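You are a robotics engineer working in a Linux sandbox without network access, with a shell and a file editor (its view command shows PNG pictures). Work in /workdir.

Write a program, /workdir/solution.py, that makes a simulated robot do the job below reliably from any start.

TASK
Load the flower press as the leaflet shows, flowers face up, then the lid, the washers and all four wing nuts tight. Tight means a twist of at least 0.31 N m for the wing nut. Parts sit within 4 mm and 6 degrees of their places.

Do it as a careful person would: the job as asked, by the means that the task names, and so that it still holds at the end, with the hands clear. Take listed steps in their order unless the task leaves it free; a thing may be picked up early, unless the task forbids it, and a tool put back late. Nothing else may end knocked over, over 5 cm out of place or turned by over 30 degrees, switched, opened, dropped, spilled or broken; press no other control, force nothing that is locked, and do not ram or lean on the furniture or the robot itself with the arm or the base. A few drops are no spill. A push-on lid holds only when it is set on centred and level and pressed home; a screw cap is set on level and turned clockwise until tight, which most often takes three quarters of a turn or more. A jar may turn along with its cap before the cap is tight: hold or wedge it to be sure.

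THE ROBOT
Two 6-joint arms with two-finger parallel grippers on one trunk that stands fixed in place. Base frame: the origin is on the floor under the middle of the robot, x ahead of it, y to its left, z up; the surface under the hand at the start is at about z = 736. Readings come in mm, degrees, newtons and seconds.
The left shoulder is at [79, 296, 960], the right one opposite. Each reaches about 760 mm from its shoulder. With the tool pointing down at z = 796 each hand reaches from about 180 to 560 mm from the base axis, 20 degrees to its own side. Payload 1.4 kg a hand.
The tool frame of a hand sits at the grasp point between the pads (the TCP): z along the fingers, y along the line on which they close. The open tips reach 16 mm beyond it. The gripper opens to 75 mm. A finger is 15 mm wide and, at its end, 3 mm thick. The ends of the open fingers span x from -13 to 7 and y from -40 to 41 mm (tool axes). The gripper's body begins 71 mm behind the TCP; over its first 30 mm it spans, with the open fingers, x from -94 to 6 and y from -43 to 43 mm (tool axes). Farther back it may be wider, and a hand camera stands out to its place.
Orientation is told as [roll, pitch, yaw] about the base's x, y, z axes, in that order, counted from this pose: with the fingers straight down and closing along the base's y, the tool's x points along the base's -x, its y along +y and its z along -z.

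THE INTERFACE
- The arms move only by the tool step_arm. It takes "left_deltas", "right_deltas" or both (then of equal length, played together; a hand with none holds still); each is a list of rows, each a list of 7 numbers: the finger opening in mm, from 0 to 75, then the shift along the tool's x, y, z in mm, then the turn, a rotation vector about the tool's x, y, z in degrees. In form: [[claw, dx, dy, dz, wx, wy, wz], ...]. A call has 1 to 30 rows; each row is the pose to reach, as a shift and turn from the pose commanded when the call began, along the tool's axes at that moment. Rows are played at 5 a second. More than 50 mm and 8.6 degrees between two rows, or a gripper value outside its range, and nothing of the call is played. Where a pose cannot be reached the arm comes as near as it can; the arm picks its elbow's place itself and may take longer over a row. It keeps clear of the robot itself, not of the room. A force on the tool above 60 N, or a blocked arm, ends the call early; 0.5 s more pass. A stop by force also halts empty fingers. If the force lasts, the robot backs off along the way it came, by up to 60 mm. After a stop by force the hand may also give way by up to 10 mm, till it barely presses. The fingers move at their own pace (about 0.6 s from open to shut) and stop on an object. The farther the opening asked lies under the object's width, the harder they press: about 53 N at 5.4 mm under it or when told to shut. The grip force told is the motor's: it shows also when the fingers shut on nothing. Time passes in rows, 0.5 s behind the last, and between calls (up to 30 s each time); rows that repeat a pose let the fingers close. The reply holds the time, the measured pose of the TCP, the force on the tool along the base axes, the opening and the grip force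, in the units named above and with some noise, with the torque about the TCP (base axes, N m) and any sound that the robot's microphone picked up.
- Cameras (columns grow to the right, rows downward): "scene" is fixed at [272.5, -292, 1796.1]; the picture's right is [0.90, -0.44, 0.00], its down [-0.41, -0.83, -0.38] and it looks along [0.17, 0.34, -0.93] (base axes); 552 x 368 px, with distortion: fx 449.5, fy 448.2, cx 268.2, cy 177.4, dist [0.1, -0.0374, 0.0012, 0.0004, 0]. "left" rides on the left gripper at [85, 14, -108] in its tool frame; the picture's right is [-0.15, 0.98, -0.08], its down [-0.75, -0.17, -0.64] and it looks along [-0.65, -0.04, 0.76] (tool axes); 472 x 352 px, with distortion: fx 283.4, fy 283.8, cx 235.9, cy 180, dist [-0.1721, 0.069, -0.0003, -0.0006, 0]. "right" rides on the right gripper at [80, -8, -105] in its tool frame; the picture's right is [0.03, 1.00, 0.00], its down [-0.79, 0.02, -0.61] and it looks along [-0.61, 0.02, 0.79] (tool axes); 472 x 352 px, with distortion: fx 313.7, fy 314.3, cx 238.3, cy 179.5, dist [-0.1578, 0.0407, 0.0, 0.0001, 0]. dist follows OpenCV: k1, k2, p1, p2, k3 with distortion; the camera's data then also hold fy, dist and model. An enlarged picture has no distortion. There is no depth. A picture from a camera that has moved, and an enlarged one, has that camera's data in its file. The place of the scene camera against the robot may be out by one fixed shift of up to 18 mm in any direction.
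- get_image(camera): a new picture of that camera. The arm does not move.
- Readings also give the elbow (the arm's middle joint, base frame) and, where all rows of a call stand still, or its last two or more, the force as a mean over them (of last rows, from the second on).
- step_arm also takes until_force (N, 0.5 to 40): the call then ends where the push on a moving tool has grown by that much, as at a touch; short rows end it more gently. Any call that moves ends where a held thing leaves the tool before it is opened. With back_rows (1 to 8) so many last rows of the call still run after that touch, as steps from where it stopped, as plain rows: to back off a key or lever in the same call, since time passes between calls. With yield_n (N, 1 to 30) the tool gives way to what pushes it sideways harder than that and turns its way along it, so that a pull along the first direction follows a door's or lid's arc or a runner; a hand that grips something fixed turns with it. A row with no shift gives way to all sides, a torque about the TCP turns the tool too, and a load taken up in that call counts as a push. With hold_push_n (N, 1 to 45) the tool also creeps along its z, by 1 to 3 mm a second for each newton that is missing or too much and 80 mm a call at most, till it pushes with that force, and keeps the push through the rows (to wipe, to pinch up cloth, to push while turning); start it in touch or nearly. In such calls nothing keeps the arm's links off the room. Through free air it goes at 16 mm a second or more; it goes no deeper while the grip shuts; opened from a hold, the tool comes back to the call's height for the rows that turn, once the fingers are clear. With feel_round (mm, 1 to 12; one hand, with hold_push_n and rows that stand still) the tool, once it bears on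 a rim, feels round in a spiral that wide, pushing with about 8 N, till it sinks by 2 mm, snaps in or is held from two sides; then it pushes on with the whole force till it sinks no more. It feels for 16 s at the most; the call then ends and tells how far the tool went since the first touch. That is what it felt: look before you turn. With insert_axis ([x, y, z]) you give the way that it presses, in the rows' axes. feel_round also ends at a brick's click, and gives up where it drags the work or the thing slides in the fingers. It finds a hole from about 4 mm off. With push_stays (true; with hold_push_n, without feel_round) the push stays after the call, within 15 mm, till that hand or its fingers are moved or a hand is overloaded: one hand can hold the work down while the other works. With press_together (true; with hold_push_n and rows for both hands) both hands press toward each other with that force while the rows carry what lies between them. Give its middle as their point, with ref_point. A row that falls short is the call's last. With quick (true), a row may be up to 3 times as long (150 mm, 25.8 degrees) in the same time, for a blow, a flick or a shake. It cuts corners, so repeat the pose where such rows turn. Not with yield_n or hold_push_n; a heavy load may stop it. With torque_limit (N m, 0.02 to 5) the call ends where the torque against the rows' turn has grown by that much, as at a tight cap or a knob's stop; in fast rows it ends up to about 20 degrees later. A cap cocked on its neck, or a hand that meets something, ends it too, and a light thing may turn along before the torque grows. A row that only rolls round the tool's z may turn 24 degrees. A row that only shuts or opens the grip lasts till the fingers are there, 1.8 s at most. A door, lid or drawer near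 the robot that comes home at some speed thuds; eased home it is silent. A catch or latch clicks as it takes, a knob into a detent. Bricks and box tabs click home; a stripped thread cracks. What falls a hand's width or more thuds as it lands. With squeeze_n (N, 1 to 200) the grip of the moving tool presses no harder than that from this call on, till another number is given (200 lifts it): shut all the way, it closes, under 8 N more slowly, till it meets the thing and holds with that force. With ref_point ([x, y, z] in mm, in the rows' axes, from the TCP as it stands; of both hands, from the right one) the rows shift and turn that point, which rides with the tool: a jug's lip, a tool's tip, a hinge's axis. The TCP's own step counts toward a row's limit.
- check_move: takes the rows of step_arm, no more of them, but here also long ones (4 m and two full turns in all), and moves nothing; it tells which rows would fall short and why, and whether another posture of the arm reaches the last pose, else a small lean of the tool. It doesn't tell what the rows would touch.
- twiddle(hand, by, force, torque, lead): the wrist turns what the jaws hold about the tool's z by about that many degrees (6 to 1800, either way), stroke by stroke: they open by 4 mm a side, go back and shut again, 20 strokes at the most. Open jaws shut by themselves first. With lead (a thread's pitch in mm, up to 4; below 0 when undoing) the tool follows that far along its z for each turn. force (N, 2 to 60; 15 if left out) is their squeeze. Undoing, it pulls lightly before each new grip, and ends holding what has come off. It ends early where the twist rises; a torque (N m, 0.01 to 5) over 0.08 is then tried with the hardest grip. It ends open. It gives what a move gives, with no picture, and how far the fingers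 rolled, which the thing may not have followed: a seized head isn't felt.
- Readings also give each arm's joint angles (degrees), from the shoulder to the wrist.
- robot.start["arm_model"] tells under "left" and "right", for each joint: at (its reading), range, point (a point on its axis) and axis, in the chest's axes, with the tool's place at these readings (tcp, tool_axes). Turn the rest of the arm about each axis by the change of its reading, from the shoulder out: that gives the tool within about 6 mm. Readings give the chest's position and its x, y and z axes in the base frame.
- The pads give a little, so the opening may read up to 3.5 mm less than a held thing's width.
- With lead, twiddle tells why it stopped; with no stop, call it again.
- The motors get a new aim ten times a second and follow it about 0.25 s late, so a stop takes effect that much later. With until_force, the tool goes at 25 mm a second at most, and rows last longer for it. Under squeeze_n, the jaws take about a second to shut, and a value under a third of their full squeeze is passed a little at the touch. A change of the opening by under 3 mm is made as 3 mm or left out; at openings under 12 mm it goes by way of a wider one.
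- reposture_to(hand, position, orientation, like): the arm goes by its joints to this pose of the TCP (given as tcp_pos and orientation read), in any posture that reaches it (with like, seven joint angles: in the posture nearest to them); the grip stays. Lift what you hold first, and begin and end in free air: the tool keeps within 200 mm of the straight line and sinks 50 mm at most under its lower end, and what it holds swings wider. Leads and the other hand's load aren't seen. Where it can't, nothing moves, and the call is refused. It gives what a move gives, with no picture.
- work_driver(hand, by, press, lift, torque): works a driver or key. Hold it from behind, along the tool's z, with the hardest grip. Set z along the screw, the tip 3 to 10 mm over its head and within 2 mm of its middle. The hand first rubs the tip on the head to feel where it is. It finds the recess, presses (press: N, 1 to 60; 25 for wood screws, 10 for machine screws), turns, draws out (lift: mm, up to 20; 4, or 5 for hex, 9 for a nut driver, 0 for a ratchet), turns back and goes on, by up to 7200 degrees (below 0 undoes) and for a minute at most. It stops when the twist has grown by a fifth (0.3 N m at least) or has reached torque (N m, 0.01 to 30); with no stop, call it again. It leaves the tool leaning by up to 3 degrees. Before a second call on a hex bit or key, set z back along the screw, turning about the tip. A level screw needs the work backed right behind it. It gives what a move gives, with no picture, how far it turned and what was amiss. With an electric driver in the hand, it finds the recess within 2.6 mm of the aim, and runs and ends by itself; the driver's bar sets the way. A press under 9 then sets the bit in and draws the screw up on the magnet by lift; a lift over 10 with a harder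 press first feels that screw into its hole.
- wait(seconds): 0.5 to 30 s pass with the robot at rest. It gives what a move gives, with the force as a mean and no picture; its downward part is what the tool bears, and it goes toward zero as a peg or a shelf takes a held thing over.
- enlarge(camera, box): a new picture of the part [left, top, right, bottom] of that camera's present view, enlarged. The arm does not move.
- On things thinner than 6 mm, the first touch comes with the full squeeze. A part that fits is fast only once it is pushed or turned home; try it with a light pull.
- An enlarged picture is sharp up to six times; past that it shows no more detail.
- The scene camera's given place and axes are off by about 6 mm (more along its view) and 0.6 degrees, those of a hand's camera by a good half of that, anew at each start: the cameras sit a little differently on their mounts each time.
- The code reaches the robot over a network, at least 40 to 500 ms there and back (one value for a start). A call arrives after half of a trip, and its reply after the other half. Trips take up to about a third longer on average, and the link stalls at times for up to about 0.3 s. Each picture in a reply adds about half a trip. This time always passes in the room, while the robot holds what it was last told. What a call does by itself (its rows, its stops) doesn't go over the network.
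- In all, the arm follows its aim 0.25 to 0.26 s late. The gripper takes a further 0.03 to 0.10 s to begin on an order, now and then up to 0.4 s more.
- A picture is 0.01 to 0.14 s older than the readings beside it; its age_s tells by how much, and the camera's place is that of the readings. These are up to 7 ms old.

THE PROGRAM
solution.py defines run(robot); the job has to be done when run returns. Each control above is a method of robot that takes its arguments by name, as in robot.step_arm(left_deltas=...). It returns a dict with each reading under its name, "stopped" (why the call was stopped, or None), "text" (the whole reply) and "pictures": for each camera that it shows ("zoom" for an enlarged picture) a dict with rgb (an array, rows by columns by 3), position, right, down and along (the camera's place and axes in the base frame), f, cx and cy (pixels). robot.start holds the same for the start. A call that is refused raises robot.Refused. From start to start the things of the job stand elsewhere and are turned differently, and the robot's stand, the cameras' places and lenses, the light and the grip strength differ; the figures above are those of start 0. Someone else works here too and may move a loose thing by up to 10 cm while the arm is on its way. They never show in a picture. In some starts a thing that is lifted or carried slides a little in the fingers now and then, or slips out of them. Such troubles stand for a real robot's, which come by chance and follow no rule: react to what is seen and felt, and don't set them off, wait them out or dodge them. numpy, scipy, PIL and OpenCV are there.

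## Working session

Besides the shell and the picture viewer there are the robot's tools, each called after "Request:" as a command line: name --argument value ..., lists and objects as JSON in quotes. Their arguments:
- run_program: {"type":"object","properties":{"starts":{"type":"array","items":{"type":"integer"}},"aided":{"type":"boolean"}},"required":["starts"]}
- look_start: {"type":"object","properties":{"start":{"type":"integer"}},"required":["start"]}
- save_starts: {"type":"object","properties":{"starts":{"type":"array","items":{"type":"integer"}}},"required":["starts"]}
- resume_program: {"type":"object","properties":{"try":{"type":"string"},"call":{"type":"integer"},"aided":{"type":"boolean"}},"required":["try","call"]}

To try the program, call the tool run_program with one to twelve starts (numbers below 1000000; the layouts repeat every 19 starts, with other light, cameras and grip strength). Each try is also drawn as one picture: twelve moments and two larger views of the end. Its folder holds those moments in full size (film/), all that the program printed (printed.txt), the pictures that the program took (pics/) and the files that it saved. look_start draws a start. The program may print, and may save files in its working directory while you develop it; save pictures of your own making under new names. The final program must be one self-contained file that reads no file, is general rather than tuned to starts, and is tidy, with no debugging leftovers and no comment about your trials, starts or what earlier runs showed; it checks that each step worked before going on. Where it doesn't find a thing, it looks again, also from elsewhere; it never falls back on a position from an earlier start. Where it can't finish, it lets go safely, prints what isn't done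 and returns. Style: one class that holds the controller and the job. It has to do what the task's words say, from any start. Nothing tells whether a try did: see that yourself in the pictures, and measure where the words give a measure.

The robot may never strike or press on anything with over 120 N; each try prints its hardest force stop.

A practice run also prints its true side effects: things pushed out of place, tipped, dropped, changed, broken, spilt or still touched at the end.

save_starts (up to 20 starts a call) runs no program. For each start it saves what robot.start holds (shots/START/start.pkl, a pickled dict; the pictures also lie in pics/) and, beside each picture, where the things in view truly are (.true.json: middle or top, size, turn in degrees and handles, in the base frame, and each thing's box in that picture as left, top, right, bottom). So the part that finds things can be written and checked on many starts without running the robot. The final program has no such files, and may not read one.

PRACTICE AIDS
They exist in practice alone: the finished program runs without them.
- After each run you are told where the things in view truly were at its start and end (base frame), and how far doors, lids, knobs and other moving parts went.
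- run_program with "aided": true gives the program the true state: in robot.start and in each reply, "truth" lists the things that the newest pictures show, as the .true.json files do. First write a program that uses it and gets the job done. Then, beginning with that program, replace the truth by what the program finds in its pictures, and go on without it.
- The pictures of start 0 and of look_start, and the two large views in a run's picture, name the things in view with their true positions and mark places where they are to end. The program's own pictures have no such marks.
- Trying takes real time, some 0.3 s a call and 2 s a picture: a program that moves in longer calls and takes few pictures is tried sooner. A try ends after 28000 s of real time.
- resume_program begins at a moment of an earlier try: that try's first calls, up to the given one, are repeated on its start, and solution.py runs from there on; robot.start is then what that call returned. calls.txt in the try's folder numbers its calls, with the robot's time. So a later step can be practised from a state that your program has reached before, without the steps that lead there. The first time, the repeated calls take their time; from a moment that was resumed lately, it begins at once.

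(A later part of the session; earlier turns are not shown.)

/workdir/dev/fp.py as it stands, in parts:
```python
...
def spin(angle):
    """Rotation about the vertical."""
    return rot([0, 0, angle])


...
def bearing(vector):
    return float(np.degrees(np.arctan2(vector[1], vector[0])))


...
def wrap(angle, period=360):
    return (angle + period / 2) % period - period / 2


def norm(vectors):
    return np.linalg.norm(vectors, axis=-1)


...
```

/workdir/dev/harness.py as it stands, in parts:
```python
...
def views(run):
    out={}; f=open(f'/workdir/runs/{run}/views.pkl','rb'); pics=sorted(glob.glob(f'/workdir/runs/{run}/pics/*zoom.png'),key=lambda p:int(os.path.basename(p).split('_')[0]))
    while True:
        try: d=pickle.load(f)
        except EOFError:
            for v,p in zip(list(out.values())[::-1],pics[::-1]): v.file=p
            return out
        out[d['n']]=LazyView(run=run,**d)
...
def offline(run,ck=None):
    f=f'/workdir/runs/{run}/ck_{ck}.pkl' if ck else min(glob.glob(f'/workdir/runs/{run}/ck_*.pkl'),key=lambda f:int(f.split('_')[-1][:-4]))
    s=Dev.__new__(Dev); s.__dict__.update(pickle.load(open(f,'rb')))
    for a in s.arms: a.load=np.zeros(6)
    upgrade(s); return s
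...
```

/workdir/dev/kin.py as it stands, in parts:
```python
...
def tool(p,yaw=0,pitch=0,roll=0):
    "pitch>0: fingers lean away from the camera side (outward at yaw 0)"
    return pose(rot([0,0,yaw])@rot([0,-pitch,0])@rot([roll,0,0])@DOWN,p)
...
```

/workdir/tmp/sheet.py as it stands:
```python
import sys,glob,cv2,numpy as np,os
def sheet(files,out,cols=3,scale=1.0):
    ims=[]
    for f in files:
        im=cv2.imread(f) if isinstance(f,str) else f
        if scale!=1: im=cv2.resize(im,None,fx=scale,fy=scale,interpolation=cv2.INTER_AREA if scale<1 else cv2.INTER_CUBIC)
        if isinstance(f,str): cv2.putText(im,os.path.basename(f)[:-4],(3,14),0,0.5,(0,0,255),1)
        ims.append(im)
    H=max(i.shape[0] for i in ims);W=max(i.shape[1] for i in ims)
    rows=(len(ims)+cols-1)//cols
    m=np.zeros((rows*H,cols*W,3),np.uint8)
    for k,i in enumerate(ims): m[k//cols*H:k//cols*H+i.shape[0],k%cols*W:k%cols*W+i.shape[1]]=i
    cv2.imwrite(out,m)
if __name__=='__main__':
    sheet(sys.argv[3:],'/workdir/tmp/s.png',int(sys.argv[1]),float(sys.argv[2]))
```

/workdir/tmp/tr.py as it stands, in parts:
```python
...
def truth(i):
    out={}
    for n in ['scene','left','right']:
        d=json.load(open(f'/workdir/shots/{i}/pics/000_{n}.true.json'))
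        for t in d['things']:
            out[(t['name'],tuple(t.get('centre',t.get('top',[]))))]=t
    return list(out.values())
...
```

```bash
cd /workdir && cat tmp/s1.py tmp/ev.py tmp/pv.py; python3 tmp/s1.py runs/033_* | cut -c1-420
```

```text
import sys,re,glob
for r in sys.argv[1:]:
    L=open(f'{r}/log.txt').read().split('\n'); out=[]; last=0; ev=[]
    for l in L:
        if l.startswith('CK'):
            w=l.split(); n=int(w[-3]); name=w[-4][:4]
            s=''.join(ev); s=re.sub(r'(.)\1{3,}',lambda m:'%s*%d '%(m[1],len(m[0])),s)
            if name not in('run_','tigh'): out.append('%s:%d%s'%(name,n-last,'('+s+')' if s not in('','gzGG','gzG') else ''))
            last=n; ev=[]
        elif l.startswith('grasp'): ev.append('N' if l.endswith('None') else 'g')
        elif l.startswith('  seized'): ev.append('z')
        elif l.startswith('  gate'): ev.append('G')
        elif l.startswith('  berth'): ev.append('b')
        elif l.startswith('draw'): ev.append('d')
        elif 'left the tool' in l: ev.append('!DROP!')
        elif 'sits False' in l: ev.append('x')
    print(r[5:],' '.join(out))
"""ev.py RUN from_regex to_regex : compact events"""
import sys,re
def ev(run,a,b,maxl=14):
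    on=False; out=[]; line=''
    for l in open(f'/workdir/runs/{run}/log.txt'):
        if not on: on=re.search(a,l); continue
        B=[x.split() for x in re.findall(r'\[([-\d. e+]*?)\]',l)]; w=l.split()
        if l.startswith('grasp'):
            out.append(line); m=re.search(r"\('(\w)\w+', \[(.*)\], (.*?), '(.*)'",l)
            line=' %s %s %s'%(w[1][:4],','.join('%.0f'%float(x) for x in B[0]),(m[1]+m[2].replace(' ','')+' c'+m[4]) if m else 'None')
        elif l.startswith('   spot'): line+=' s%s/%s'%(w[2][1:],w[3][1:]) if w[1]!='base' else ' B'+w[3][1:]
        elif l.startswith('   settled'): line+='.' if max(abs(float(x)) for x in B[0][:3])<2.5 else '!'
        elif l.startswith('  seized'): line+=' GRIP'+w[1]
        elif l.startswith('   held'): line+=' h'+w[1][1:] if float(w[1])<0.7 or w[2]!='1' else ''
        elif l.startswith('  gate'): line+=' g'+w[1]
        elif l.startswith('   support'): line+=' sup'+w[1]
        elif l.startswith('  sits'): line+=' SITS'+w[1][0]
        elif l.startswith('  berth'): line+=' berth'+w[1]
        elif l.startswith('   stirred'): line+=' stir'
        elif l.startswith('draw'): line+=' DRAW'+w[1]
        elif l.startswith('   no '): line+=' '+l.strip()
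        elif l.startswith('   nut'): line+=' nut'+B[0][2]
        elif l.startswith('  ['): line+=' '+l.strip()[:90]
        elif l.startswith('CK'): line+=' CK '+' '.join(w[1:3])
        if re.search(b,l): break
    out.append(line); out=[o for o in out if o]
    print('==',run,len(out)); print('\n'.join(o[:230] for o in out[:maxl]))
if __name__=='__main__':
    for r in sys.argv[4:]: ev(r,sys.argv[1],sys.argv[2],int(sys.argv[3]))
"""pv.py RUN kind lo hi [cols scale] | RUN kind n1,n2,...  contact sheet of views with nearest truth of kind"""
import sys; sys.path.insert(0,'/workdir/dev'); sys.path.insert(0,'/workdir/tmp')
from harness import *
from sheet import sheet
run,kind=sys.argv[1:3]; V=views(run); a=sys.argv[3:]
if ',' in a[0]: ns=[int(n) for n in a[0].split(',') if n]; a=a[1:]
else: ns=[n for n in V if int(a[0])<=n<=int(a[1])]; a=a[2:]
cols,sc=(int(a[0]),float(a[1])) if a else (5,0.62)
ims=[]
for n in ns[:25]:
    v=V[n]; im=cv2.resize(np.ascontiguousarray(v.rgb[...,::-1]),None,fx=sc,fy=sc,interpolation=cv2.INTER_AREA)
    T=[t for t in v.truth or [] if kind in t['name'] and 'tray' not in t['name']]
    T.sort(key=lambda t:norm(FlowerPress.project(v,t['centre'])-[236,176]))
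    txt='%d %s '%(n,v.name[0])+(' '.join('%d'%c for c in T[0]['centre'])+' y%d t%d'%(T[0]['yaw'],T[0]['tilt']) if T else '')
    cv2.rectangle(im,(0,0),(300,15),(255,255,255),-1); ims.append(label(im,txt))
sheet(ims,'/workdir/tmp/s.png',cols); print(len(ns))
033_start21 cali:92 get_:84 fail:115(gzgzgzgz)
033_start23 cali:92 get_:84 arra:110(gzgzbgz) spac:63 dais:70 spac:67 pans:55 spac:50 fern:53 spac:77 load:29(gz) lid:324(gzG*8 gzG) wash:80 wash:38 wash:40 wash:39 clos:1 nut:36 nut:35 nut:99(gzbgzbgzG) nut:75(gzbgzG) fast:1
033_start24 cali:92 get_:86 arra:106(gzgzbgz) spac:58 dais:59 spac:59 pans:62 spac:69 fern:56 spac:53 load:26(gz) lid:43 wash:81 wash:35 wash:42 wash:40 clos:1 nut:78(gggzG) nut:39 nut:135(g*20 dggzG) fail:237(g*10 NNNg*7 dg*10 N*5 g*6 dg)
033_start26 cali:92 get_:84 arra:96(gzgzbgz) spac:67 dais:97(gzGGG) spac:51 pans:127(gzGGG) spac:70 fern:54 spac:209(gzG*6 ) load:29(gz) lid:69 wash:78 wash:43 wash:45 wash:45 clos:1 nut:52 nut:37 nut:49 nut:39 fast:1
033_start30 cali:92 get_:110 arra:67(gzgz) spac:57 dais:55 spac:52 pans:81(gzGGG) spac:49 fern:63 spac:53 load:30(gz) lid:47 wash:77 wash:38 wash:35 wash:42 clos:1 nut:44 nut:55 nut:61 nut:44 fast:1
033_start31 cali:92 get_:86 arra:86(gzgzbgz) spac:49 dais:52(NgzGG) spac:49 pans:51 spac:47 fern:47 spac:48 load:25(gz) lid:42 wash:74 wash:39 wash:36 wash:42 clos:1 nut:40 nut:35 nut:39 nut:43 fast:1
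033_start32 cali:92 get_:84 arra:133(gzgzgzNNgz) spac:56(ggzGG) dais:74(ggzGG) spac:79(g*4 zGG) pans:98(ggzGGG) spac:60(gzGGG) fail:540(ggz!DROP!xxx)
033_start33 cali:92 get_:84 arra:67(gzgz) spac:50 dais:58 spac:60 fern:50 spac:51 pans:54 spac:49 load:31(gz) lid:56 wash:149 wash:36 wash:44 wash:85(NNNg*8 NdgzG) clos:1 nut:39 nut:61(gzbgzG) nut:81(gzbgzbgzG) nut:115(NNNg*8 NdgzbgzbgzG) fast:1
033_start34 cali:92 get_:84 arra:99(gzgzbgz) spac:55 dais:60 spac:53 fern:54 spac:52 pans:50 spac:59 load:26(gz) lid:58 wash:84 wash:40 wash:42 wash:38 clos:1 nut:40 nut:41 nut:52 nut:44 fast:1
033_start35 cali:92 get_:90 arra:93(gzgzbgz) spac:69 dais:69 spac:70 fern:56 spac:61 pans:49 spac:359(gzG*4 gzGG) load:28(gz) lid:56 wash:76 wash:36 wash:44 wash:37 clos:1 nut:36 nut:33 nut:46 nut:36 fast:1
033_start36 cali:92 get_:84 arra:147(gzgzbN*17 dgzbggz) spac:53 dais:54 spac:60 fern:45 spac:47 pans:48 spac:51 load:27(gz) lid:48 wash:83 wash:36 wash:41 wash:84(gzG*4 ) clos:1 nut:161(NNg*5 N*9 g*4 dgNg*4 N*11 gggdgzbNg*4 N*11 gggdgzbgzG) nut:122(gzbgzbgzbgzG) nut:101 nut:86 fast:1
033_start37 cali:92 get_:94 arra:99(gzgzbgz) spac:60(NgzGG) dais:65 spac:53 fern:49 spac:51 pans:57 spac:64 load:29(gz) lid:113(gzGGG) wash:83 wash:36 wash:54 wash:44 clos:1 nut:38 nut:32 nut:47 nut:56 fast:1
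```

```bash
cd /workdir && grep -n "^CK" runs/033_start26/log.txt | sed -n 8,11p; awk '/^CK fern/{on=1} on{print} /^CK spacer/{if(on)exit}' runs/033_start26/log.txt | cut -c1-170 | head -150
```

```text
239:CK spacer 684 t=927 real=1281
263:CK fern 738 t=988 real=1368
358:CK spacer 947 t=1195 real=1687
366:CK STEP load_cards 976 t=1243 real=1742
CK fern 738 t=988 real=1368
grasp card [548.59 190.7  751.15] ('left', [(0, 0, -0.4), 180, -13, 5, 0], 68, '5.9')
   spot card 0.61 0.89 [548.35 195.6  752.18] 101 0
   settled [ 1.43 -1.16  1.68 -0.2  -0.12 -0.03] [ 13.75  64.71  54.32  60.71  89.02 -65.02]
   settled [ 0.68  0.11 -0.17 -0.74  0.14 -0.01] [ 14.58  64.75  53.99  60.92  89.71 -64.6 ]
  seized 50.2 [ 0.65 -2.29  0.04  0.74 -0.13 -0.33]
   held 0.88 1 [ 0.17  0.22 -0.44 -0.19  0.08 -0.15] 50.2
   held 0.93 1 [-0.19 -0.07  0.23 -0.14 -0.47  0.01] 50.2
   bring 77.7 [-0.18 -0.17  0.04 -0.01 -0.2  -0.11] 768
   held 0.93 1 [-0.04 -0.02 -0.   -0.   -0.37 -0.03] 50.2
   off [ 0.89  0.71  1.1   0.28 -0.43 -1.93]
   bring 77.7 [-0.23 -0.17 -0.13 -0.   -0.16  0.11] 773
   held 0.92 1 [ 0.03  0.   -0.03  0.   -0.04 -0.01] 50.2
   off [-0.14 -0.52 -1.49  0.03 -0.19  2.3 ]
   bring 77.7 [-0.05 -0.07 -0.21 -0.07  0.1  -0.07] 781
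   held 0.92 1 [-0.01 -0.01  0.    0.04  0.07  0.05] 50.2
   off [-0.82 -0.93  0.49 -0.14  0.11 -1.19]
   bring 77.7 [-0.14  0.25 -0.34  0.25 -0.22 -0.09] 789
   held 0.93 1 [ 0.01  0.01 -0.03 -0.03 -0.02 -0.02] 50.2
   off [-0.34  0.61  0.7   0.28 -0.21 -0.62]
   bring 77.7 [-0.36  0.3   0.48  0.24 -0.2   0.07] 797
   held 0.93 1 [-0.   -0.    0.03 -0.01 -0.03 -0.01] 50.2
   off [-0.81  0.58  0.45  0.27 -0.21 -0.2 ]
   bring 74.2 [-0.05 -0.45 -0.1   0.03 -0.51  0.04] 803
   bring 66.7 [ 0.89 -0.61 -3.73  0.11 -0.37 -0.09] 805
   held 0.93 1 [-0.16  0.   -0.34  0.24 -2.3   0.03] 50.2
  gate -0.2 -9.0 [-0.4   1.29 28.31  0.51  2.6  -1.57] [-2.3   3.2   0.3   0.    0.08  0.01] 808
   bring 79.7 [-0.67  0.06 -1.52  0.15 -0.09 -0.08] 809
   bring 77.7 [ 0.    0.06 -0.76 -0.   -0.48 -0.06] 813
   held 0.92 1 [ 0.01 -0.   -0.01 -0.01 -0.04 -0.01] 50.2
   off [-0.12 -0.19  0.3   0.03 -0.5  -0.88]
   bring 77.7 [-0.06  0.29 -0.06  0.08 -0.58  0.02] 823
   held 0.92 1 [ 0.02 -0.   -0.   -0.03  0.02 -0.01] 50.2
   off [ 0.1   0.68  0.79  0.09 -0.55 -0.1 ]
   bring 74.2 [-0.45  0.52  0.11  0.07 -0.41 -0.09] 830
   bring 66.7 [-1.1   0.65 -4.12 -0.02  0.4  -0.04] 832
   held 0.92 1 [ 0.06  0.    0.18 -0.22  1.45 -0.  ] 50.2
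  gate -0.7 -9.0 [-0.21 -1.3  28.7  -0.56 -1.7  -1.24] [-1.7   2.2   1.2   0.   -0.04  0.  ] 835
   bring 79.7 [ 0.41  0.15  1.7  -0.16 -0.01 -0.01] 836
   bring 77.7 [ 0.33  0.38  0.57 -0.54  0.21 -0.01] 839
   held 0.92 1 [ 0.    0.    0.02 -0.02 -0.01  0.02] 50.2
   off [ 1.03  0.33  1.95 -0.51  0.23 -1.29]
   bring 77.7 [-0.33  0.38  0.64 -0.56  0.55 -0.14] 843
   held 0.92 1 [ 0.   -0.   -0.01  0.02 -0.02 -0.  ] 50.2
   off [-1.18  0.45 -0.13 -0.56  0.51  1.  ]
   bring 77.7 [ 0.03  0.27  0.14 -0.27  0.11  0.24] 848
   held 0.92 1 [ 0.01  0.01 -0.02 -0.04  0.02 -0.01] 50.2
   off [-1.07 -0.32  0.15 -0.26  0.15 -0.38]
   bring 77.7 [ 0.1   0.05  0.21 -0.   -0.41  0.03] 853
   held 0.93 1 [-0.02 -0.    0.03  0.02  0.01  0.01] 50.2
   off [ 0.21  0.66  1.69 -0.02 -0.43 -1.  ]
   bring 77.7 [-0.31  0.61 -1.21  0.2  -0.25 -0.12] 867
   held 0.93 1 [ 0.01  0.01  0.01 -0.03 -0.02 -0.02] 50.2
   off [-0.55  1.02 -0.93  0.23 -0.24 -0.59]
   bring 74.2 [ 0.16 -0.22  0.55 -0.19 -0.57  0.  ] 872
   bring 66.7 [ 0.27 -0.52 -1.56 -0.02 -0.41 -0.01] 874
   held 0.94 1 [-0.42 -0.04 -0.37  0.51 -3.63  0.11] 50.6
  gate -0.4 -9.0 [ 0.35  1.11 26.57  0.94  3.85 -2.2 ] [ 0.2   2.    0.   -0.05  0.05  0.02] 877
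   bring 79.7 [-1.02 -0.44  0.61  0.16  0.01 -0.  ] 878
   bring 77.7 [-0.17 -0.2  -0.22  0.03 -0.06  0.04] 879
   held 0.92 1 [ 0.04  0.03 -0.07  0.02  0.06  0.01] 50.6
   off [ 1.03  1.29 -0.74 -0.03 -0.04  0.25]
   bring 77.7 [ 0.08  0.04  0.19 -0.49  0.36 -0.04] 885
   held 0.92 1 [ 0.04  0.03 -0.05  0.04 -0.06  0.02] 50.6
   off [-0.1  -0.41  0.09 -0.46  0.3  -0.1 ]
   bring 74.2 [-1.66  2.35 -1.42  0.23  0.06  0.22] 894
   bring 66.7 [-2.04  2.44 -8.56  0.28  0.2  -0.01] 896
   held 0.93 1 [ 0.   -0.   -0.03 -0.04  0.07 -0.04] 50.6
  gate -0.4 -9.0 [-0.9  -3.18 30.9  -0.37  0.04  0.02] [-1.5   2.    4.   -0.16 -0.02 -0.02] 899
   bring 79.7 [-1.7   1.37  0.19  0.31  0.32  0.04] 900
   bring 77.7 [-0.13  0.04 -0.03 -0.13  0.23  0.08] 905
   held 0.92 1 [ 0.02 -0.   -0.05  0.03  0.14  0.  ] 50.6
   off [-0.52 -0.61 -0.01 -0.26  0.29  0.02]
   bring 74.2 [-0.56  0.94 -2.7   0.55  0.45 -0.06] 914
   bring 66.7 [ 0.3  -0.37  0.6  -0.09 -0.04  0.07] 915
   held 0.91 1 [-0.03 -0.02  0.1   0.04 -0.06  0.02] 50.6
  gate -10.2 -9.0 [-0.48  1.23 21.25  0.13  0.   -0.2 ] [-2.    2.8  -0.8  -0.04 -0.02  0.04] 918
   bring 49.3 [-0.1  -0.02  0.54 -0.21  0.11  0.06] 921
   held 0.89 1 [ 0.81  0.05 -0.1  -0.02  0.04  0.  ] 50.6
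   off [-0.49 -0.84  0.44 -0.23  0.15 -0.2 ]
   bring 49.3 [-0.23  0.17 -0.78  0.06  0.03  0.04] 925
   held 0.92 1 [-0.83 -0.06  0.21  0.01 -0.07 -0.04] 50.6
   off [ 0.47  1.39 -0.7   0.11 -0.02  0.23]
   bring 49.3 [-0.11 -0.    0.77 -0.23  0.22 -0.1 ] 931
   held 0.88 1 [ 0.88  0.08 -0.25 -0.   -0.14 -0.03] 50.6
   off [-1.08 -0.74  0.51 -0.12  0.14 -0.18]
   bring 49.3 [-0.37 -0.07  0.71  0.01 -0.02  0.  ] 935
   held 0.87 1 [ 0.07  0.01 -0.04  0.03  0.47  0.12] 50.6
   off [-0.36 -0.11  0.69 -0.38  0.24  0.1 ]
   bring 48.8 [-0.18 -0.05  0.17 -0.38  0.24  0.1 ] 938
   bring 48.8 [-0.18 -0.05  0.17 -0.38  0.24  0.1 ] 938
   held 0.87 1 [-0.04 -0.02  0.05 -0.01  0.01  0.01] 50.6
  gate 1.7 1.5 [ 0.19 -0.2   4.27  0.02 -0.46 -0.18] [ 0.4  -1.3   0.4   0.04  0.   -0.02] 941
   support 0.87
  sits True [ 0.21  0.02  1.51  1.18 -0.14 -0.13]
CK spacer 947 t=1195 real=1687
```

```bash
cd /workdir && python3 tmp/pv.py 033_start26 base 765 800 5 0.62
```

```text
15
```

View /workdir/tmp/s.png

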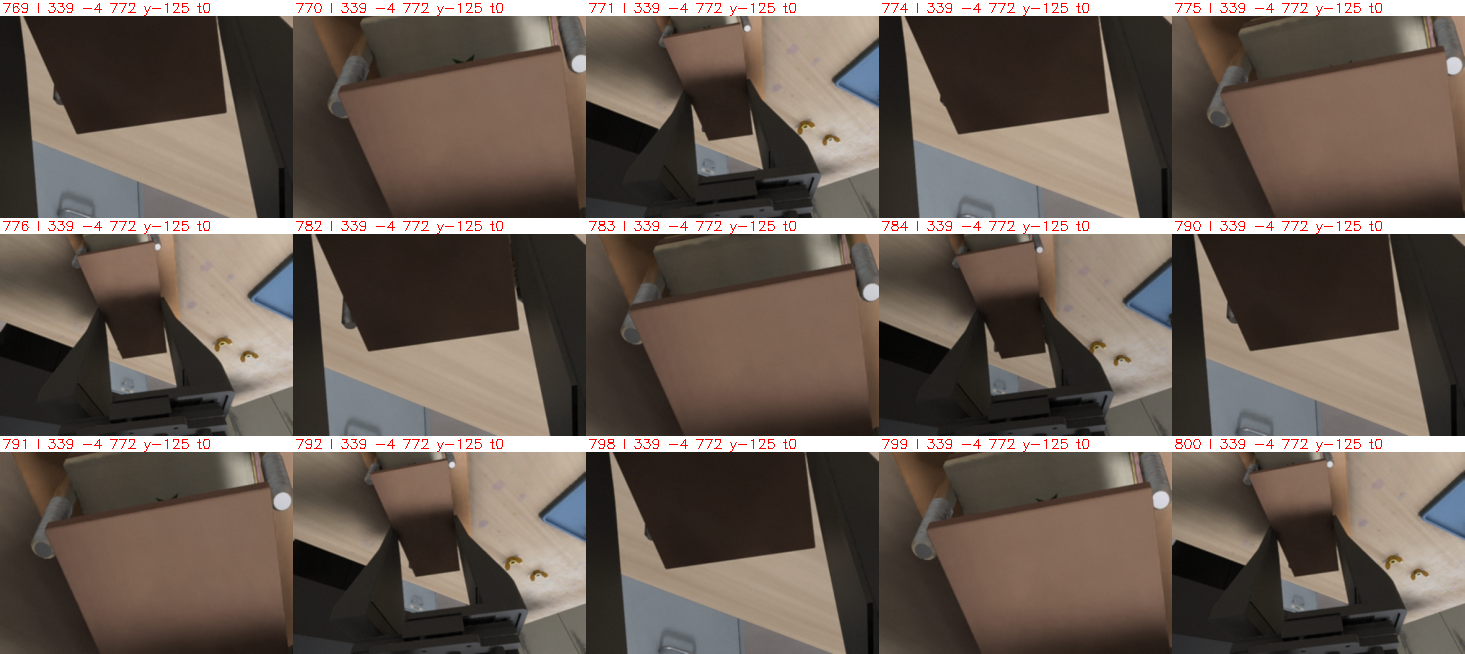

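```bash
cd /workdir && cat > tmp/g1.py <<'E'
"""measured 'off' against truth"""
import sys,re; sys.path.insert(0,'/workdir/dev')
from harness import *
for run in sys.argv[1:]:
    run=run.replace('runs/',''); V=views(run); n=0; rows=[]; out=[]
    for l in open(f'runs/{run}/log.txt'):
        if l.startswith('   bring'): n=int(l.split()[-1]); h=float(l.split()[1])
        elif l.startswith('   off'):
            off=np.array(l[l.index('[')+1:l.index(']')].split(),float)
            T=[t for k in (n+1,n+2,n+3) if k in V for t in V[k].truth or []]
            v=V[n+1]; tcp=v.tool[:3,3]
            B=[t for t in T if 'base' in t['name']]
            C=[t for t in T if any(w in t['name'] for w in('spacer','card','lid')) and 'tray' not in t['name'] and 'base' not in t['name']]
            C.sort(key=lambda t:norm(np.array(t['centre'])-tcp))
            if B and C and h>60:
                d=np.array(B[0]['centre'])-C[0]['centre']; R=spin(B[0]['yaw'])
                e=(off[:3]-d)@R
                rows.append((e[0],e[1],off[5]-wrap(B[0]['yaw']-C[0]['yaw'],180),wrap(bearing(v.tool[:,0])-C[0]['yaw'],180)))
        elif l.startswith('CK'):
            name=l.split()[1]
            if rows and name in('spacer','daisy','pansy','fern','lid'):
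                r=np.array(rows); out.append('%s n%d y%+.1f~%.1f a%+.1f~%.1f h~%.2f'%(name[:3],len(r),r[:,1].mean(),r[:,1].std(),r[:,2].mean(),r[:,2].std(),r[:,3].std()))
            rows=[]
    print(run[-2:],' | '.join(out))
E
python3 tmp/g1.py runs/033_start{23,24,26,30,31,32,33,34,35,36,37}; python3 - <<'E'
import sys; sys.path.insert(0,'/workdir/dev')
from harness import *
V=views('033_start26'); print(V[771].truth[:3])
E
```

```text
23 spa n1 y-0.2~0.0 a-0.9~0.0 h~0.00 | dai n2 y+0.5~0.4 a+0.1~0.1 h~0.06 | spa n1 y+0.3~0.0 a+0.1~0.0 h~0.00 | pan n1 y-0.3~0.0 a+0.0~0.0 h~0.00 | spa n1 y+0.2~0.0 a+0.2~0.0 h~0.00 | fer n1 y-0.3~0.0 a+0.1~0.0 h~0.00 | spa n2 y-0.0~0.2 a-0.3~0.4 h~0.36 | lid n19 y+0.4~1.2 a+1.6~0.7 h~5.19
24 spa n1 y+0.4~0.0 a-0.2~0.0 h~0.00 | dai n1 y+1.3~0.0 a+0.1~0.0 h~0.00 | spa n1 y-0.0~0.0 a+0.0~0.0 h~0.00 | pan n1 y+1.8~0.0 a+0.2~0.0 h~0.00 | spa n2 y+0.3~0.1 a-0.3~0.2 h~0.29 | fer n1 y+1.3~0.0 a+0.2~0.0 h~0.00 | spa n1 y+0.4~0.0 a+0.2~0.0 h~0.00 | lid n1 y+1.1~0.0 a+0.3~0.0 h~0.00
26 spa n2 y+0.1~0.3 a-0.0~0.0 h~0.01 | dai n7 y-0.1~0.6 a+0.0~1.1 h~0.81 | spa n1 y+0.1~0.0 a-0.1~0.0 h~0.00 | pan n10 y-0.1~0.8 a-0.1~1.6 h~0.98 | spa n3 y-0.4~0.2 a-0.6~0.6 h~0.24 | fer n1 y-0.8~0.0 a+0.1~0.0 h~0.00 | spa n15 y+0.0~0.5 a-1.1~1.0 h~0.29 | lid n4 y+0.0~0.2 a-0.0~0.1 h~0.19
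30 spa n1 y-0.5~0.0 a-0.1~0.0 h~0.00 | dai n2 y-0.2~0.2 a-0.2~0.1 h~0.11 | spa n1 y-0.4~0.0 a-0.1~0.0 h~0.00 | pan n2 y+0.4~0.1 a+0.0~0.0 h~0.01 | spa n1 y-0.5~0.0 a+0.1~0.0 h~0.00 | fer n1 y-0.1~0.0 a+0.1~0.0 h~0.00 | spa n3 y+0.4~0.0 a+0.0~0.2 h~0.13 | lid n1 y+0.9~0.0 a+0.1~0.0 h~0.00
31 spa n1 y+0.5~0.0 a+1.0~0.0 h~0.00 | dai n1 y-0.1~0.0 a-0.1~0.0 h~0.00 | spa n1 y-0.1~0.0 a+0.2~0.0 h~0.00 | pan n1 y+0.1~0.0 a+0.1~0.0 h~0.00 | spa n1 y+0.1~0.0 a-0.0~0.0 h~0.00 | fer n2 y-1.6~0.2 a+0.0~0.2 h~0.20 | spa n1 y+0.7~0.0 a+0.2~0.0 h~0.00 | lid n1 y+0.9~0.0 a-0.0~0.0 h~0.00
32 spa n1 y-0.4~0.0 a-0.1~0.0 h~0.00 | dai n3 y+1.4~0.6 a+0.0~0.1 h~0.09 | spa n1 y-0.4~0.0 a-0.1~0.0 h~0.00 | pan n5 y-1.1~0.5 a+0.0~0.3 h~0.21 | spa n1 y-0.1~0.0 a+0.0~0.0 h~0.00
33 spa n1 y+0.3~0.0 a+0.1~0.0 h~0.00 | dai n2 y-1.4~0.2 a+0.4~0.4 h~0.43 | spa n2 y-0.4~0.2 a+0.0~0.1 h~0.06 | fer n1 y-0.6~0.0 a-0.1~0.0 h~0.00 | spa n2 y-0.2~0.3 a-0.4~0.3 h~0.33 | pan n1 y-0.6~0.0 a-0.0~0.0 h~0.00 | spa n1 y-0.2~0.0 a-0.1~0.0 h~0.00 | lid n2 y-0.1~0.2 a-0.1~0.2 h~0.22
34 spa n1 y-0.4~0.0 a-0.1~0.0 h~0.00 | dai n1 y-1.4~0.0 a-0.0~0.0 h~0.00 | spa n1 y+0.1~0.0 a+0.2~0.0 h~0.00 | fer n1 y-2.2~0.0 a+0.1~0.0 h~0.00 | spa n1 y-0.4~0.0 a-0.1~0.0 h~0.00 | pan n1 y-0.8~0.0 a+0.1~0.0 h~0.00 | spa n2 y-0.4~0.0 a+0.1~0.1 h~0.05 | lid n5 y+0.1~0.3 a-0.2~0.0 h~0.00
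35 spa n5 y+0.4~0.4 a-0.5~0.3 h~0.19 | dai n3 y-0.1~0.3 a-0.2~0.5 h~0.27 | spa n5 y+0.4~0.2 a-0.8~0.5 h~0.33 | fer n2 y-0.9~0.4 a+0.0~0.1 h~0.15 | spa n1 y-0.2~0.0 a+0.0~0.0 h~0.00 | pan n1 y+0.4~0.0 a-0.0~0.0 h~0.00 | spa n4 y+0.6~0.3 a-1.0~0.6 h~0.32 | lid n2 y+0.6~0.0 a+0.0~0.1 h~0.00
36 spa n1 y-0.0~0.0 a-0.0~0.0 h~0.00 | dai n2 y+0.2~0.3 a+0.4~0.5 h~0.46 | spa n2 y+0.2~0.2 a-0.0~0.1 h~0.10 | fer n1 y-1.0~0.0 a-0.1~0.0 h~0.00 | spa n1 y+0.4~0.0 a+0.0~0.0 h~0.00 | pan n1 y+0.1~0.0 a-0.0~0.0 h~0.00 | spa n1 y-0.4~0.0 a-0.1~0.0 h~0.00 | lid n1 y-0.2~0.0 a-0.1~0.0 h~0.00
37 spa n1 y-0.3~0.0 a-0.1~0.0 h~0.00 | dai n4 y+0.8~0.1 a+0.0~0.2 h~0.15 | spa n1 y+0.4~0.0 a-0.1~0.0 h~0.00 | fer n1 y-0.2~0.0 a-0.9~0.0 h~0.00 | spa n1 y+0.3~0.0 a-0.1~0.0 h~0.00 | pan n2 y-1.2~0.0 a+0.1~0.0 h~0.00 | spa n1 y+0.2~0.0 a-0.9~0.0 h~0.00 | lid n6 y+0.9~0.4 a-0.2~0.4 h~0.80
[{'name': 'flower press base', 'centre': [339.0, -4.0, 772.0], 'size': [163.0, 98.0, 75.0], 'yaw': -125.0, 'tilt': 0, 'foot_top_z': [734.0, 809.0]}, {'name': 'spacer card', 'centre': [339.0, -3.0, 772.0], 'size': [122.0, 51.0, 4.0], 'yaw': -125.0, 'tilt': 0, 'foot_top_z': [770.0, 774.0]}, {'name': 'daisy blotter', 'centre': [340.0, -5.0, 760.0], 'size': [122.0, 51.0, 4.0], 'yaw': 55.0, 'tilt': 0, 'foot_top_z': [758.0, 762.0]}]
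```

```bash
cd /workdir && awk '/^CK STEP load_cards/{on=1} on{print} /^CK lid/{if(on)exit}' runs/033_start23/log.txt | cut -c1-150 | head -24; cat > tmp/g2.py <<'E'
import sys,re; sys.path.insert(0,'/workdir/dev')
from harness import *
run=sys.argv[1]; V=views(run)
for n in V:
    if int(sys.argv[2])<=n<=int(sys.argv[3]):
        v=V[n]; print(n,'%.1f'%bearing(v.tool[:,0]),v.tool[:3,3],[(t['name'][-4:],t['centre'],t['yaw'],t['tilt']) for t in v.truth if 'base' in t['name'] or 'lid' in t['name']])
E
grep -n "^CK" runs/033_start23/log.txt | sed -n 11,12p
```

```text
CK STEP load_cards 750 t=1142 real=1498
grasp lid [ 573.56 -181.87  775.95] ('right', [(0, 0, 17), 105, 0, 0, 0], 50, '8.2')
   spot lid 0.34 0.74 [ 571.94 -181.22  775.62] 161 4
   settled [-1.68 -0.09 -1.9  -0.85  0.15 -0.  ] [  7.66  68.51  40.99  70.78  90.62 100.12]
   settled [-0.47 -0.06 -0.1  -0.74 -0.03  0.01] [  7.67  68.49  41.31  70.62  90.69 100.19]
  seized 24.8 [ 2.3   0.2   1.98  0.74  0.02 -0.26]
   held 0.96 1 [ 1.06  2.23 -3.89 -0.06  3.52  0.9 ] 25.2
   held 0.91 1 [ 0.01  0.1  -0.11  0.02 -0.29 -0.05] 25.2
   bring 76.7 [ 0.17 -0.03 -0.44  0.18  0.09 -0.18] 783
   held 0.93 1 [-0.1   0.07 -0.1  -0.05 -0.03 -0.01] 25.2
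   off [-0.25  0.08 -0.55  0.15  0.13 -1.3 ]
   bring 76.7 [ 0.08  0.3  -0.11  0.38  0.09  0.14] 789
   held 0.94 1 [ 0.01  0.03 -0.05 -0.01  0.07 -0.  ] 25.2
   off [-0.18 -0.07 -0.21  0.36  0.03  0.29]
   bring 73.2 [ 0.07 -1.1  -2.48 -0.   -0.03 -0.02] 798
   bring 65.7 [-0.47 -1.25 -9.27 -0.18  0.01 -0.17] 800
   stirred [-0.77 -0.75 -9.68 -0.64  0.37  0.06]
   held 0.94 1 [ 0.11  0.01  0.01 -0.01  0.26 -0.04] 25.2
  gate 0.6 -9.0 [ 1.03  0.18 27.64  0.27 -0.68 -0.52] [-1.3  -1.7   1.4  -0.04  0.05 -0.01] 804
   bring 78.7 [-0.24 -1.18  0.45 -0.67  0.07  0.04] 805
   bring 76.7 [ 0.37  0.32  0.24 -0.11 -0.27  0.09] 811
   held 0.94 1 [-0.19  0.04 -0.23 -0.11 -0.35 -0.1 ] 25.2
   off [-0.15  0.58  0.04 -0.12  0.1  -0.16]
   bring 76.7 [ 0.21 -0.17 -0.17 -0.28 -0.03  0.13] 815
257:CK STEP load_cards 750 t=1142 real=1498
386:CK lid 1074 t=1588 real=2245
```

```bash
cd /workdir && python3 tmp/g2.py 033_start23 770 830 | cut -c1-200; cat > tmp/g3.py <<'E'
import sys,re; sys.path.insert(0,'/workdir/dev'); sys.path.insert(0,'/workdir/tmp')
from harness import *
from sheet import sheet
run='033_start23'; V=views(run); s=offline(run,750)
ims=[cv2.resize(np.ascontiguousarray(V[n].rgb[...,::-1]),None,fx=1,fy=1) for n in V if 772<=n<=792]
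sheet(ims[:9],'/workdir/tmp/s.png',3)
E
python3 tmp/g3.py
```

```text
772 161.4 [299.6   38.84 854.59] [('base', [349.0, -9.0, 781.0], 56.0, 0), (' lid', [304.0, 32.0, 839.0], 55.0, 1)]
773 161.4 [299.6   38.84 854.59] [('base', [349.0, -9.0, 781.0], 56.0, 0), (' lid', [304.0, 32.0, 839.0], 55.0, 1)]
774 161.4 [299.6   38.84 854.59] [('base', [349.0, -9.0, 781.0], 56.0, 0), (' lid', [304.0, 32.0, 839.0], 55.0, 1)]
775 161.4 [299.6   38.84 854.59] [('base', [349.0, -9.0, 781.0], 56.0, 0), (' lid', [304.0, 32.0, 839.0], 55.0, 1)]
784 165.5 [343.36  -2.5  853.59] [('base', [349.0, -9.0, 781.0], 56.0, 0), (' lid', [348.0, -10.0, 838.0], 59.0, 0)]
785 165.5 [343.36  -2.5  853.59] [('base', [349.0, -9.0, 781.0], 56.0, 0), (' lid', [348.0, -10.0, 838.0], 59.0, 0)]
786 165.5 [343.36  -2.5  853.59] [('base', [349.0, -9.0, 781.0], 56.0, 0), (' lid', [348.0, -10.0, 838.0], 59.0, 0)]
790 164.0 [343.04  -2.59 853.15] [('base', [349.0, -9.0, 781.0], 56.0, 0), (' lid', [348.0, -10.0, 837.0], 57.0, 0)]
791 164.0 [343.04  -2.59 853.15] [('base', [349.0, -9.0, 781.0], 56.0, 0), (' lid', [348.0, -10.0, 837.0], 57.0, 0)]
792 164.0 [343.04  -2.59 853.15] [('base', [349.0, -9.0, 781.0], 56.0, 0), (' lid', [348.0, -10.0, 837.0], 57.0, 0)]
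802 164.3 [343.64  -2.11 851.62] [('base', [349.0, -9.0, 781.0], 56.0, 0), (' lid', [348.0, -9.0, 836.0], 58.0, 1)]
803 164.3 [343.64  -2.11 851.62] [('base', [349.0, -9.0, 781.0], 56.0, 0), (' lid', [348.0, -9.0, 836.0], 58.0, 1)]
804 164.3 [343.64  -2.11 851.62] [('base', [349.0, -9.0, 781.0], 56.0, 0), (' lid', [348.0, -9.0, 836.0], 58.0, 1)]
812 164.7 [343.11  -3.07 852.74] [('base', [349.0, -9.0, 781.0], 56.0, 0), (' lid', [348.0, -10.0, 837.0], 58.0, 0)]
813 164.7 [343.11  -3.07 852.74] [('base', [349.0, -9.0, 781.0], 56.0, 0), (' lid', [348.0, -10.0, 837.0], 58.0, 0)]
814 164.7 [343.11  -3.07 852.74] [('base', [349.0, -9.0, 781.0], 56.0, 0), (' lid', [348.0, -10.0, 837.0], 58.0, 0)]
816 164.4 [342.81  -2.41 852.95] [('base', [349.0, -9.0, 781.0], 56.0, 0), (' lid', [347.0, -9.0, 837.0], 58.0, 0)]
817 164.4 [342.81  -2.41 852.95] [('base', [349.0, -9.0, 781.0], 56.0, 0), (' lid', [347.0, -9.0, 837.0], 58.0, 0)]
818 164.4 [342.81  -2.41 852.95] [('base', [349.0, -9.0, 781.0], 56.0, 0), (' lid', [347.0, -9.0, 837.0], 58.0, 0)]
823 164.5 [342.88  -2.77 853.07] [('base', [349.0, -9.0, 781.0], 56.0, 0), (' lid', [347.0, -10.0, 837.0], 58.0, 0)]
824 164.5 [342.88  -2.77 853.07] [('base', [349.0, -9.0, 781.0], 56.0, 0), (' lid', [347.0, -10.0, 837.0], 58.0, 0)]
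825 164.5 [342.88  -2.77 853.07] [('base', [349.0, -9.0, 781.0], 56.0, 0), (' lid', [347.0, -10.0, 837.0], 58.0, 0)]
826 164.5 [342.88  -2.77 853.07] [('base', [349.0, -9.0, 781.0], 56.0, 0), (' lid', [347.0, -10.0, 837.0], 58.0, 0)]
827 164.5 [342.88  -2.77 853.07] [('base', [349.0, -9.0, 781.0], 56.0, 0), (' lid', [347.0, -10.0, 837.0], 58.0, 0)]
828 164.5 [342.88  -2.77 853.07] [('base', [349.0, -9.0, 781.0], 56.0, 0), (' lid', [347.0, -10.0, 837.0], 58.0, 0)]
```

View /workdir/tmp/s.png

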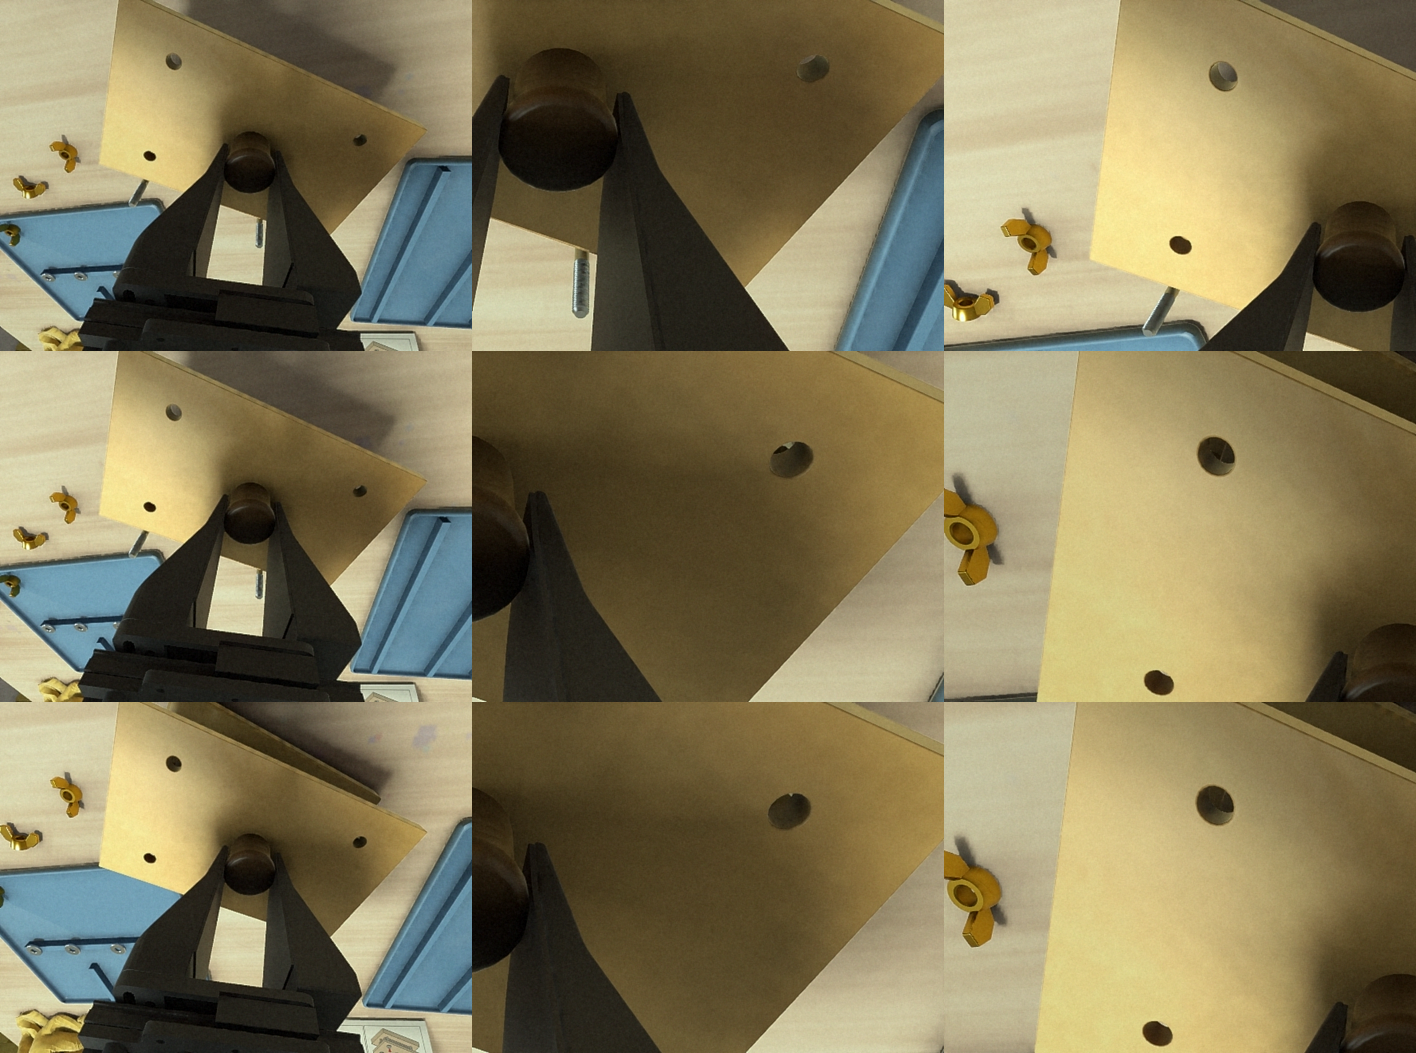

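```bash
cd /workdir && cat > tmp/g4.py <<'E'
"""press yaw: at card checkpoints (left arm) vs at lid / washer checkpoints"""
import sys,re; sys.path.insert(0,'/workdir/dev')
from harness import *
for run in sys.argv[1:]:
    run=run.replace('runs/',''); out=[]
    for l in open(f'runs/{run}/log.txt'):
        if l.startswith('grasp') and not l.strip().endswith('None'): arm=re.search(r"\('(\w)",l)[1]
        if l.startswith('CK') and any(w in l for w in('arrange','spacer','daisy','pansy','fern','lid','washer')):
            s=offline(run,int(l.split()[-3])); f=s.press.frame
            if not out: f0=f
            out.append('%s%s %+.1f(%+.1f,%+.1f)'%(l.split()[-4][:2],arm,bearing(f[:,0])-bearing(f0[:,0]),*(f-f0)[:2,3]))
    print(run[-2:],' '.join(out[1:11]))
E
python3 tmp/g4.py runs/033_start{23,24,26,30,31,32,33,34,35,36,37}
```

```text
23 spl -0.0(-0.9,-0.6) dal -0.1(-0.5,+1.2) spl +0.0(-0.5,+1.5) pal +0.0(-1.0,+0.4) spl -0.0(-0.5,+0.8) fel -0.1(-1.2,+0.7) spl -0.1(-0.6,+1.0) lir -0.0(-1.1,+1.8) war -0.4(+0.2,+2.0) war -0.3(+0.1,+0.3)
24 spl -0.1(-0.5,-0.4) dal -0.2(-0.6,-0.6) spl -0.2(-0.5,-0.4) pal -0.1(-1.2,-0.9) spl +0.1(-0.4,-0.3) fel +0.5(+0.3,-0.9) spl +0.1(-0.6,-0.6) lir -0.0(+0.0,+0.9) war +0.5(-0.5,-0.4) war +0.7(-0.4,+1.6)
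26 spl -0.2(-0.3,-0.7) dal -0.2(-0.4,-0.5) spl -0.4(-1.2,-0.9) pal -0.4(+0.2,-0.3) spl -0.5(-0.9,-0.4) fel -0.2(+1.0,-0.4) spl -0.5(-0.2,-0.5) lir -0.4(-0.3,+0.8) war -0.4(-1.7,-0.1) war -0.4(+1.0,+1.5)
30 spl -0.2(-0.1,-0.8) dal -0.2(+0.1,-0.6) spl -0.1(-0.1,-0.6) pal -0.1(-0.3,-0.4) spl -0.2(-0.7,-0.9) fel -0.2(-1.0,-0.4) spl -0.1(-0.6,-0.5) lir +0.2(-0.2,+1.1) war -0.3(+1.3,+1.1) war -0.2(+0.2,+1.0)
31 spl -0.1(-0.2,-0.5) dal -0.1(-0.1,-0.1) spl -0.0(+0.5,-0.5) pal -0.2(+0.3,-0.7) spl -0.2(-0.1,-0.3) fel -0.2(-0.2,-0.4) spl -0.2(+0.4,-0.7) lir -0.4(-0.5,+0.7) war -0.3(+0.5,+1.1) war -0.0(-0.3,-0.6)
32 spl -0.1(-0.8,-1.0) dal -0.0(-0.5,-0.5) spl -0.0(-0.6,-1.1) pal -0.0(-1.3,-0.6) spl +0.0(-1.1,-0.4)
33 spl -0.0(+0.3,-0.5) dal -0.5(-0.2,-0.9) spl -0.4(+0.1,-0.1) fel +0.1(+0.1,-0.2) spl -0.4(-0.1,-0.4) pal -0.3(+0.1,+0.0) spl +0.1(+0.4,-0.5) lir -10.5(+2.0,-20.7) war -10.8(+2.5,-19.2) war -10.4(+1.9,-21.5)
34 spl -0.1(+0.1,+0.0) dal -0.2(-1.0,-0.7) spl -0.2(-1.1,-0.2) fel +0.1(-1.3,-1.0) spl -0.0(-0.9,-0.5) pal +0.1(-1.1,-0.9) spl +0.3(-0.3,-0.4) lir +0.1(+0.9,+0.9) war +0.6(-0.6,+0.2) war +0.6(-0.4,+0.3)
35 spl -0.1(-0.2,+0.1) dal +0.0(+0.1,+0.9) spl -0.3(-0.5,+0.4) fel -0.2(-1.1,-0.7) spl -0.3(-0.8,+1.2) pal -0.3(-0.5,+0.9) spl -1.0(-2.9,-1.2) lir -1.2(-3.2,-1.6) war -1.0(-3.5,-3.2) war -0.0(-2.2,-0.2)
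36 spl -0.0(+0.1,-0.2) dal -0.0(+0.1,-0.2) spl -0.0(-0.1,-0.3) fel -0.0(-0.5,-1.2) spl -0.0(-0.2,-0.5) pal +0.0(-0.4,-0.6) spl -0.0(-0.4,-0.6) lir +0.4(+0.6,+0.2) war +1.1(+0.4,-0.9) war +0.8(+0.6,+0.6)
37 spl +0.0(-1.1,+0.3) dal -0.1(-0.9,+0.2) spl +0.0(-0.9,+0.6) fel -0.2(-1.7,-0.2) spl -0.1(-1.4,+0.0) pal -0.0(-0.1,+0.1) spl +0.0(-0.8,+0.4) lir +0.4(-0.9,-1.0) war +0.3(-0.0,-0.1) war +0.3(-0.4,+2.8)
```

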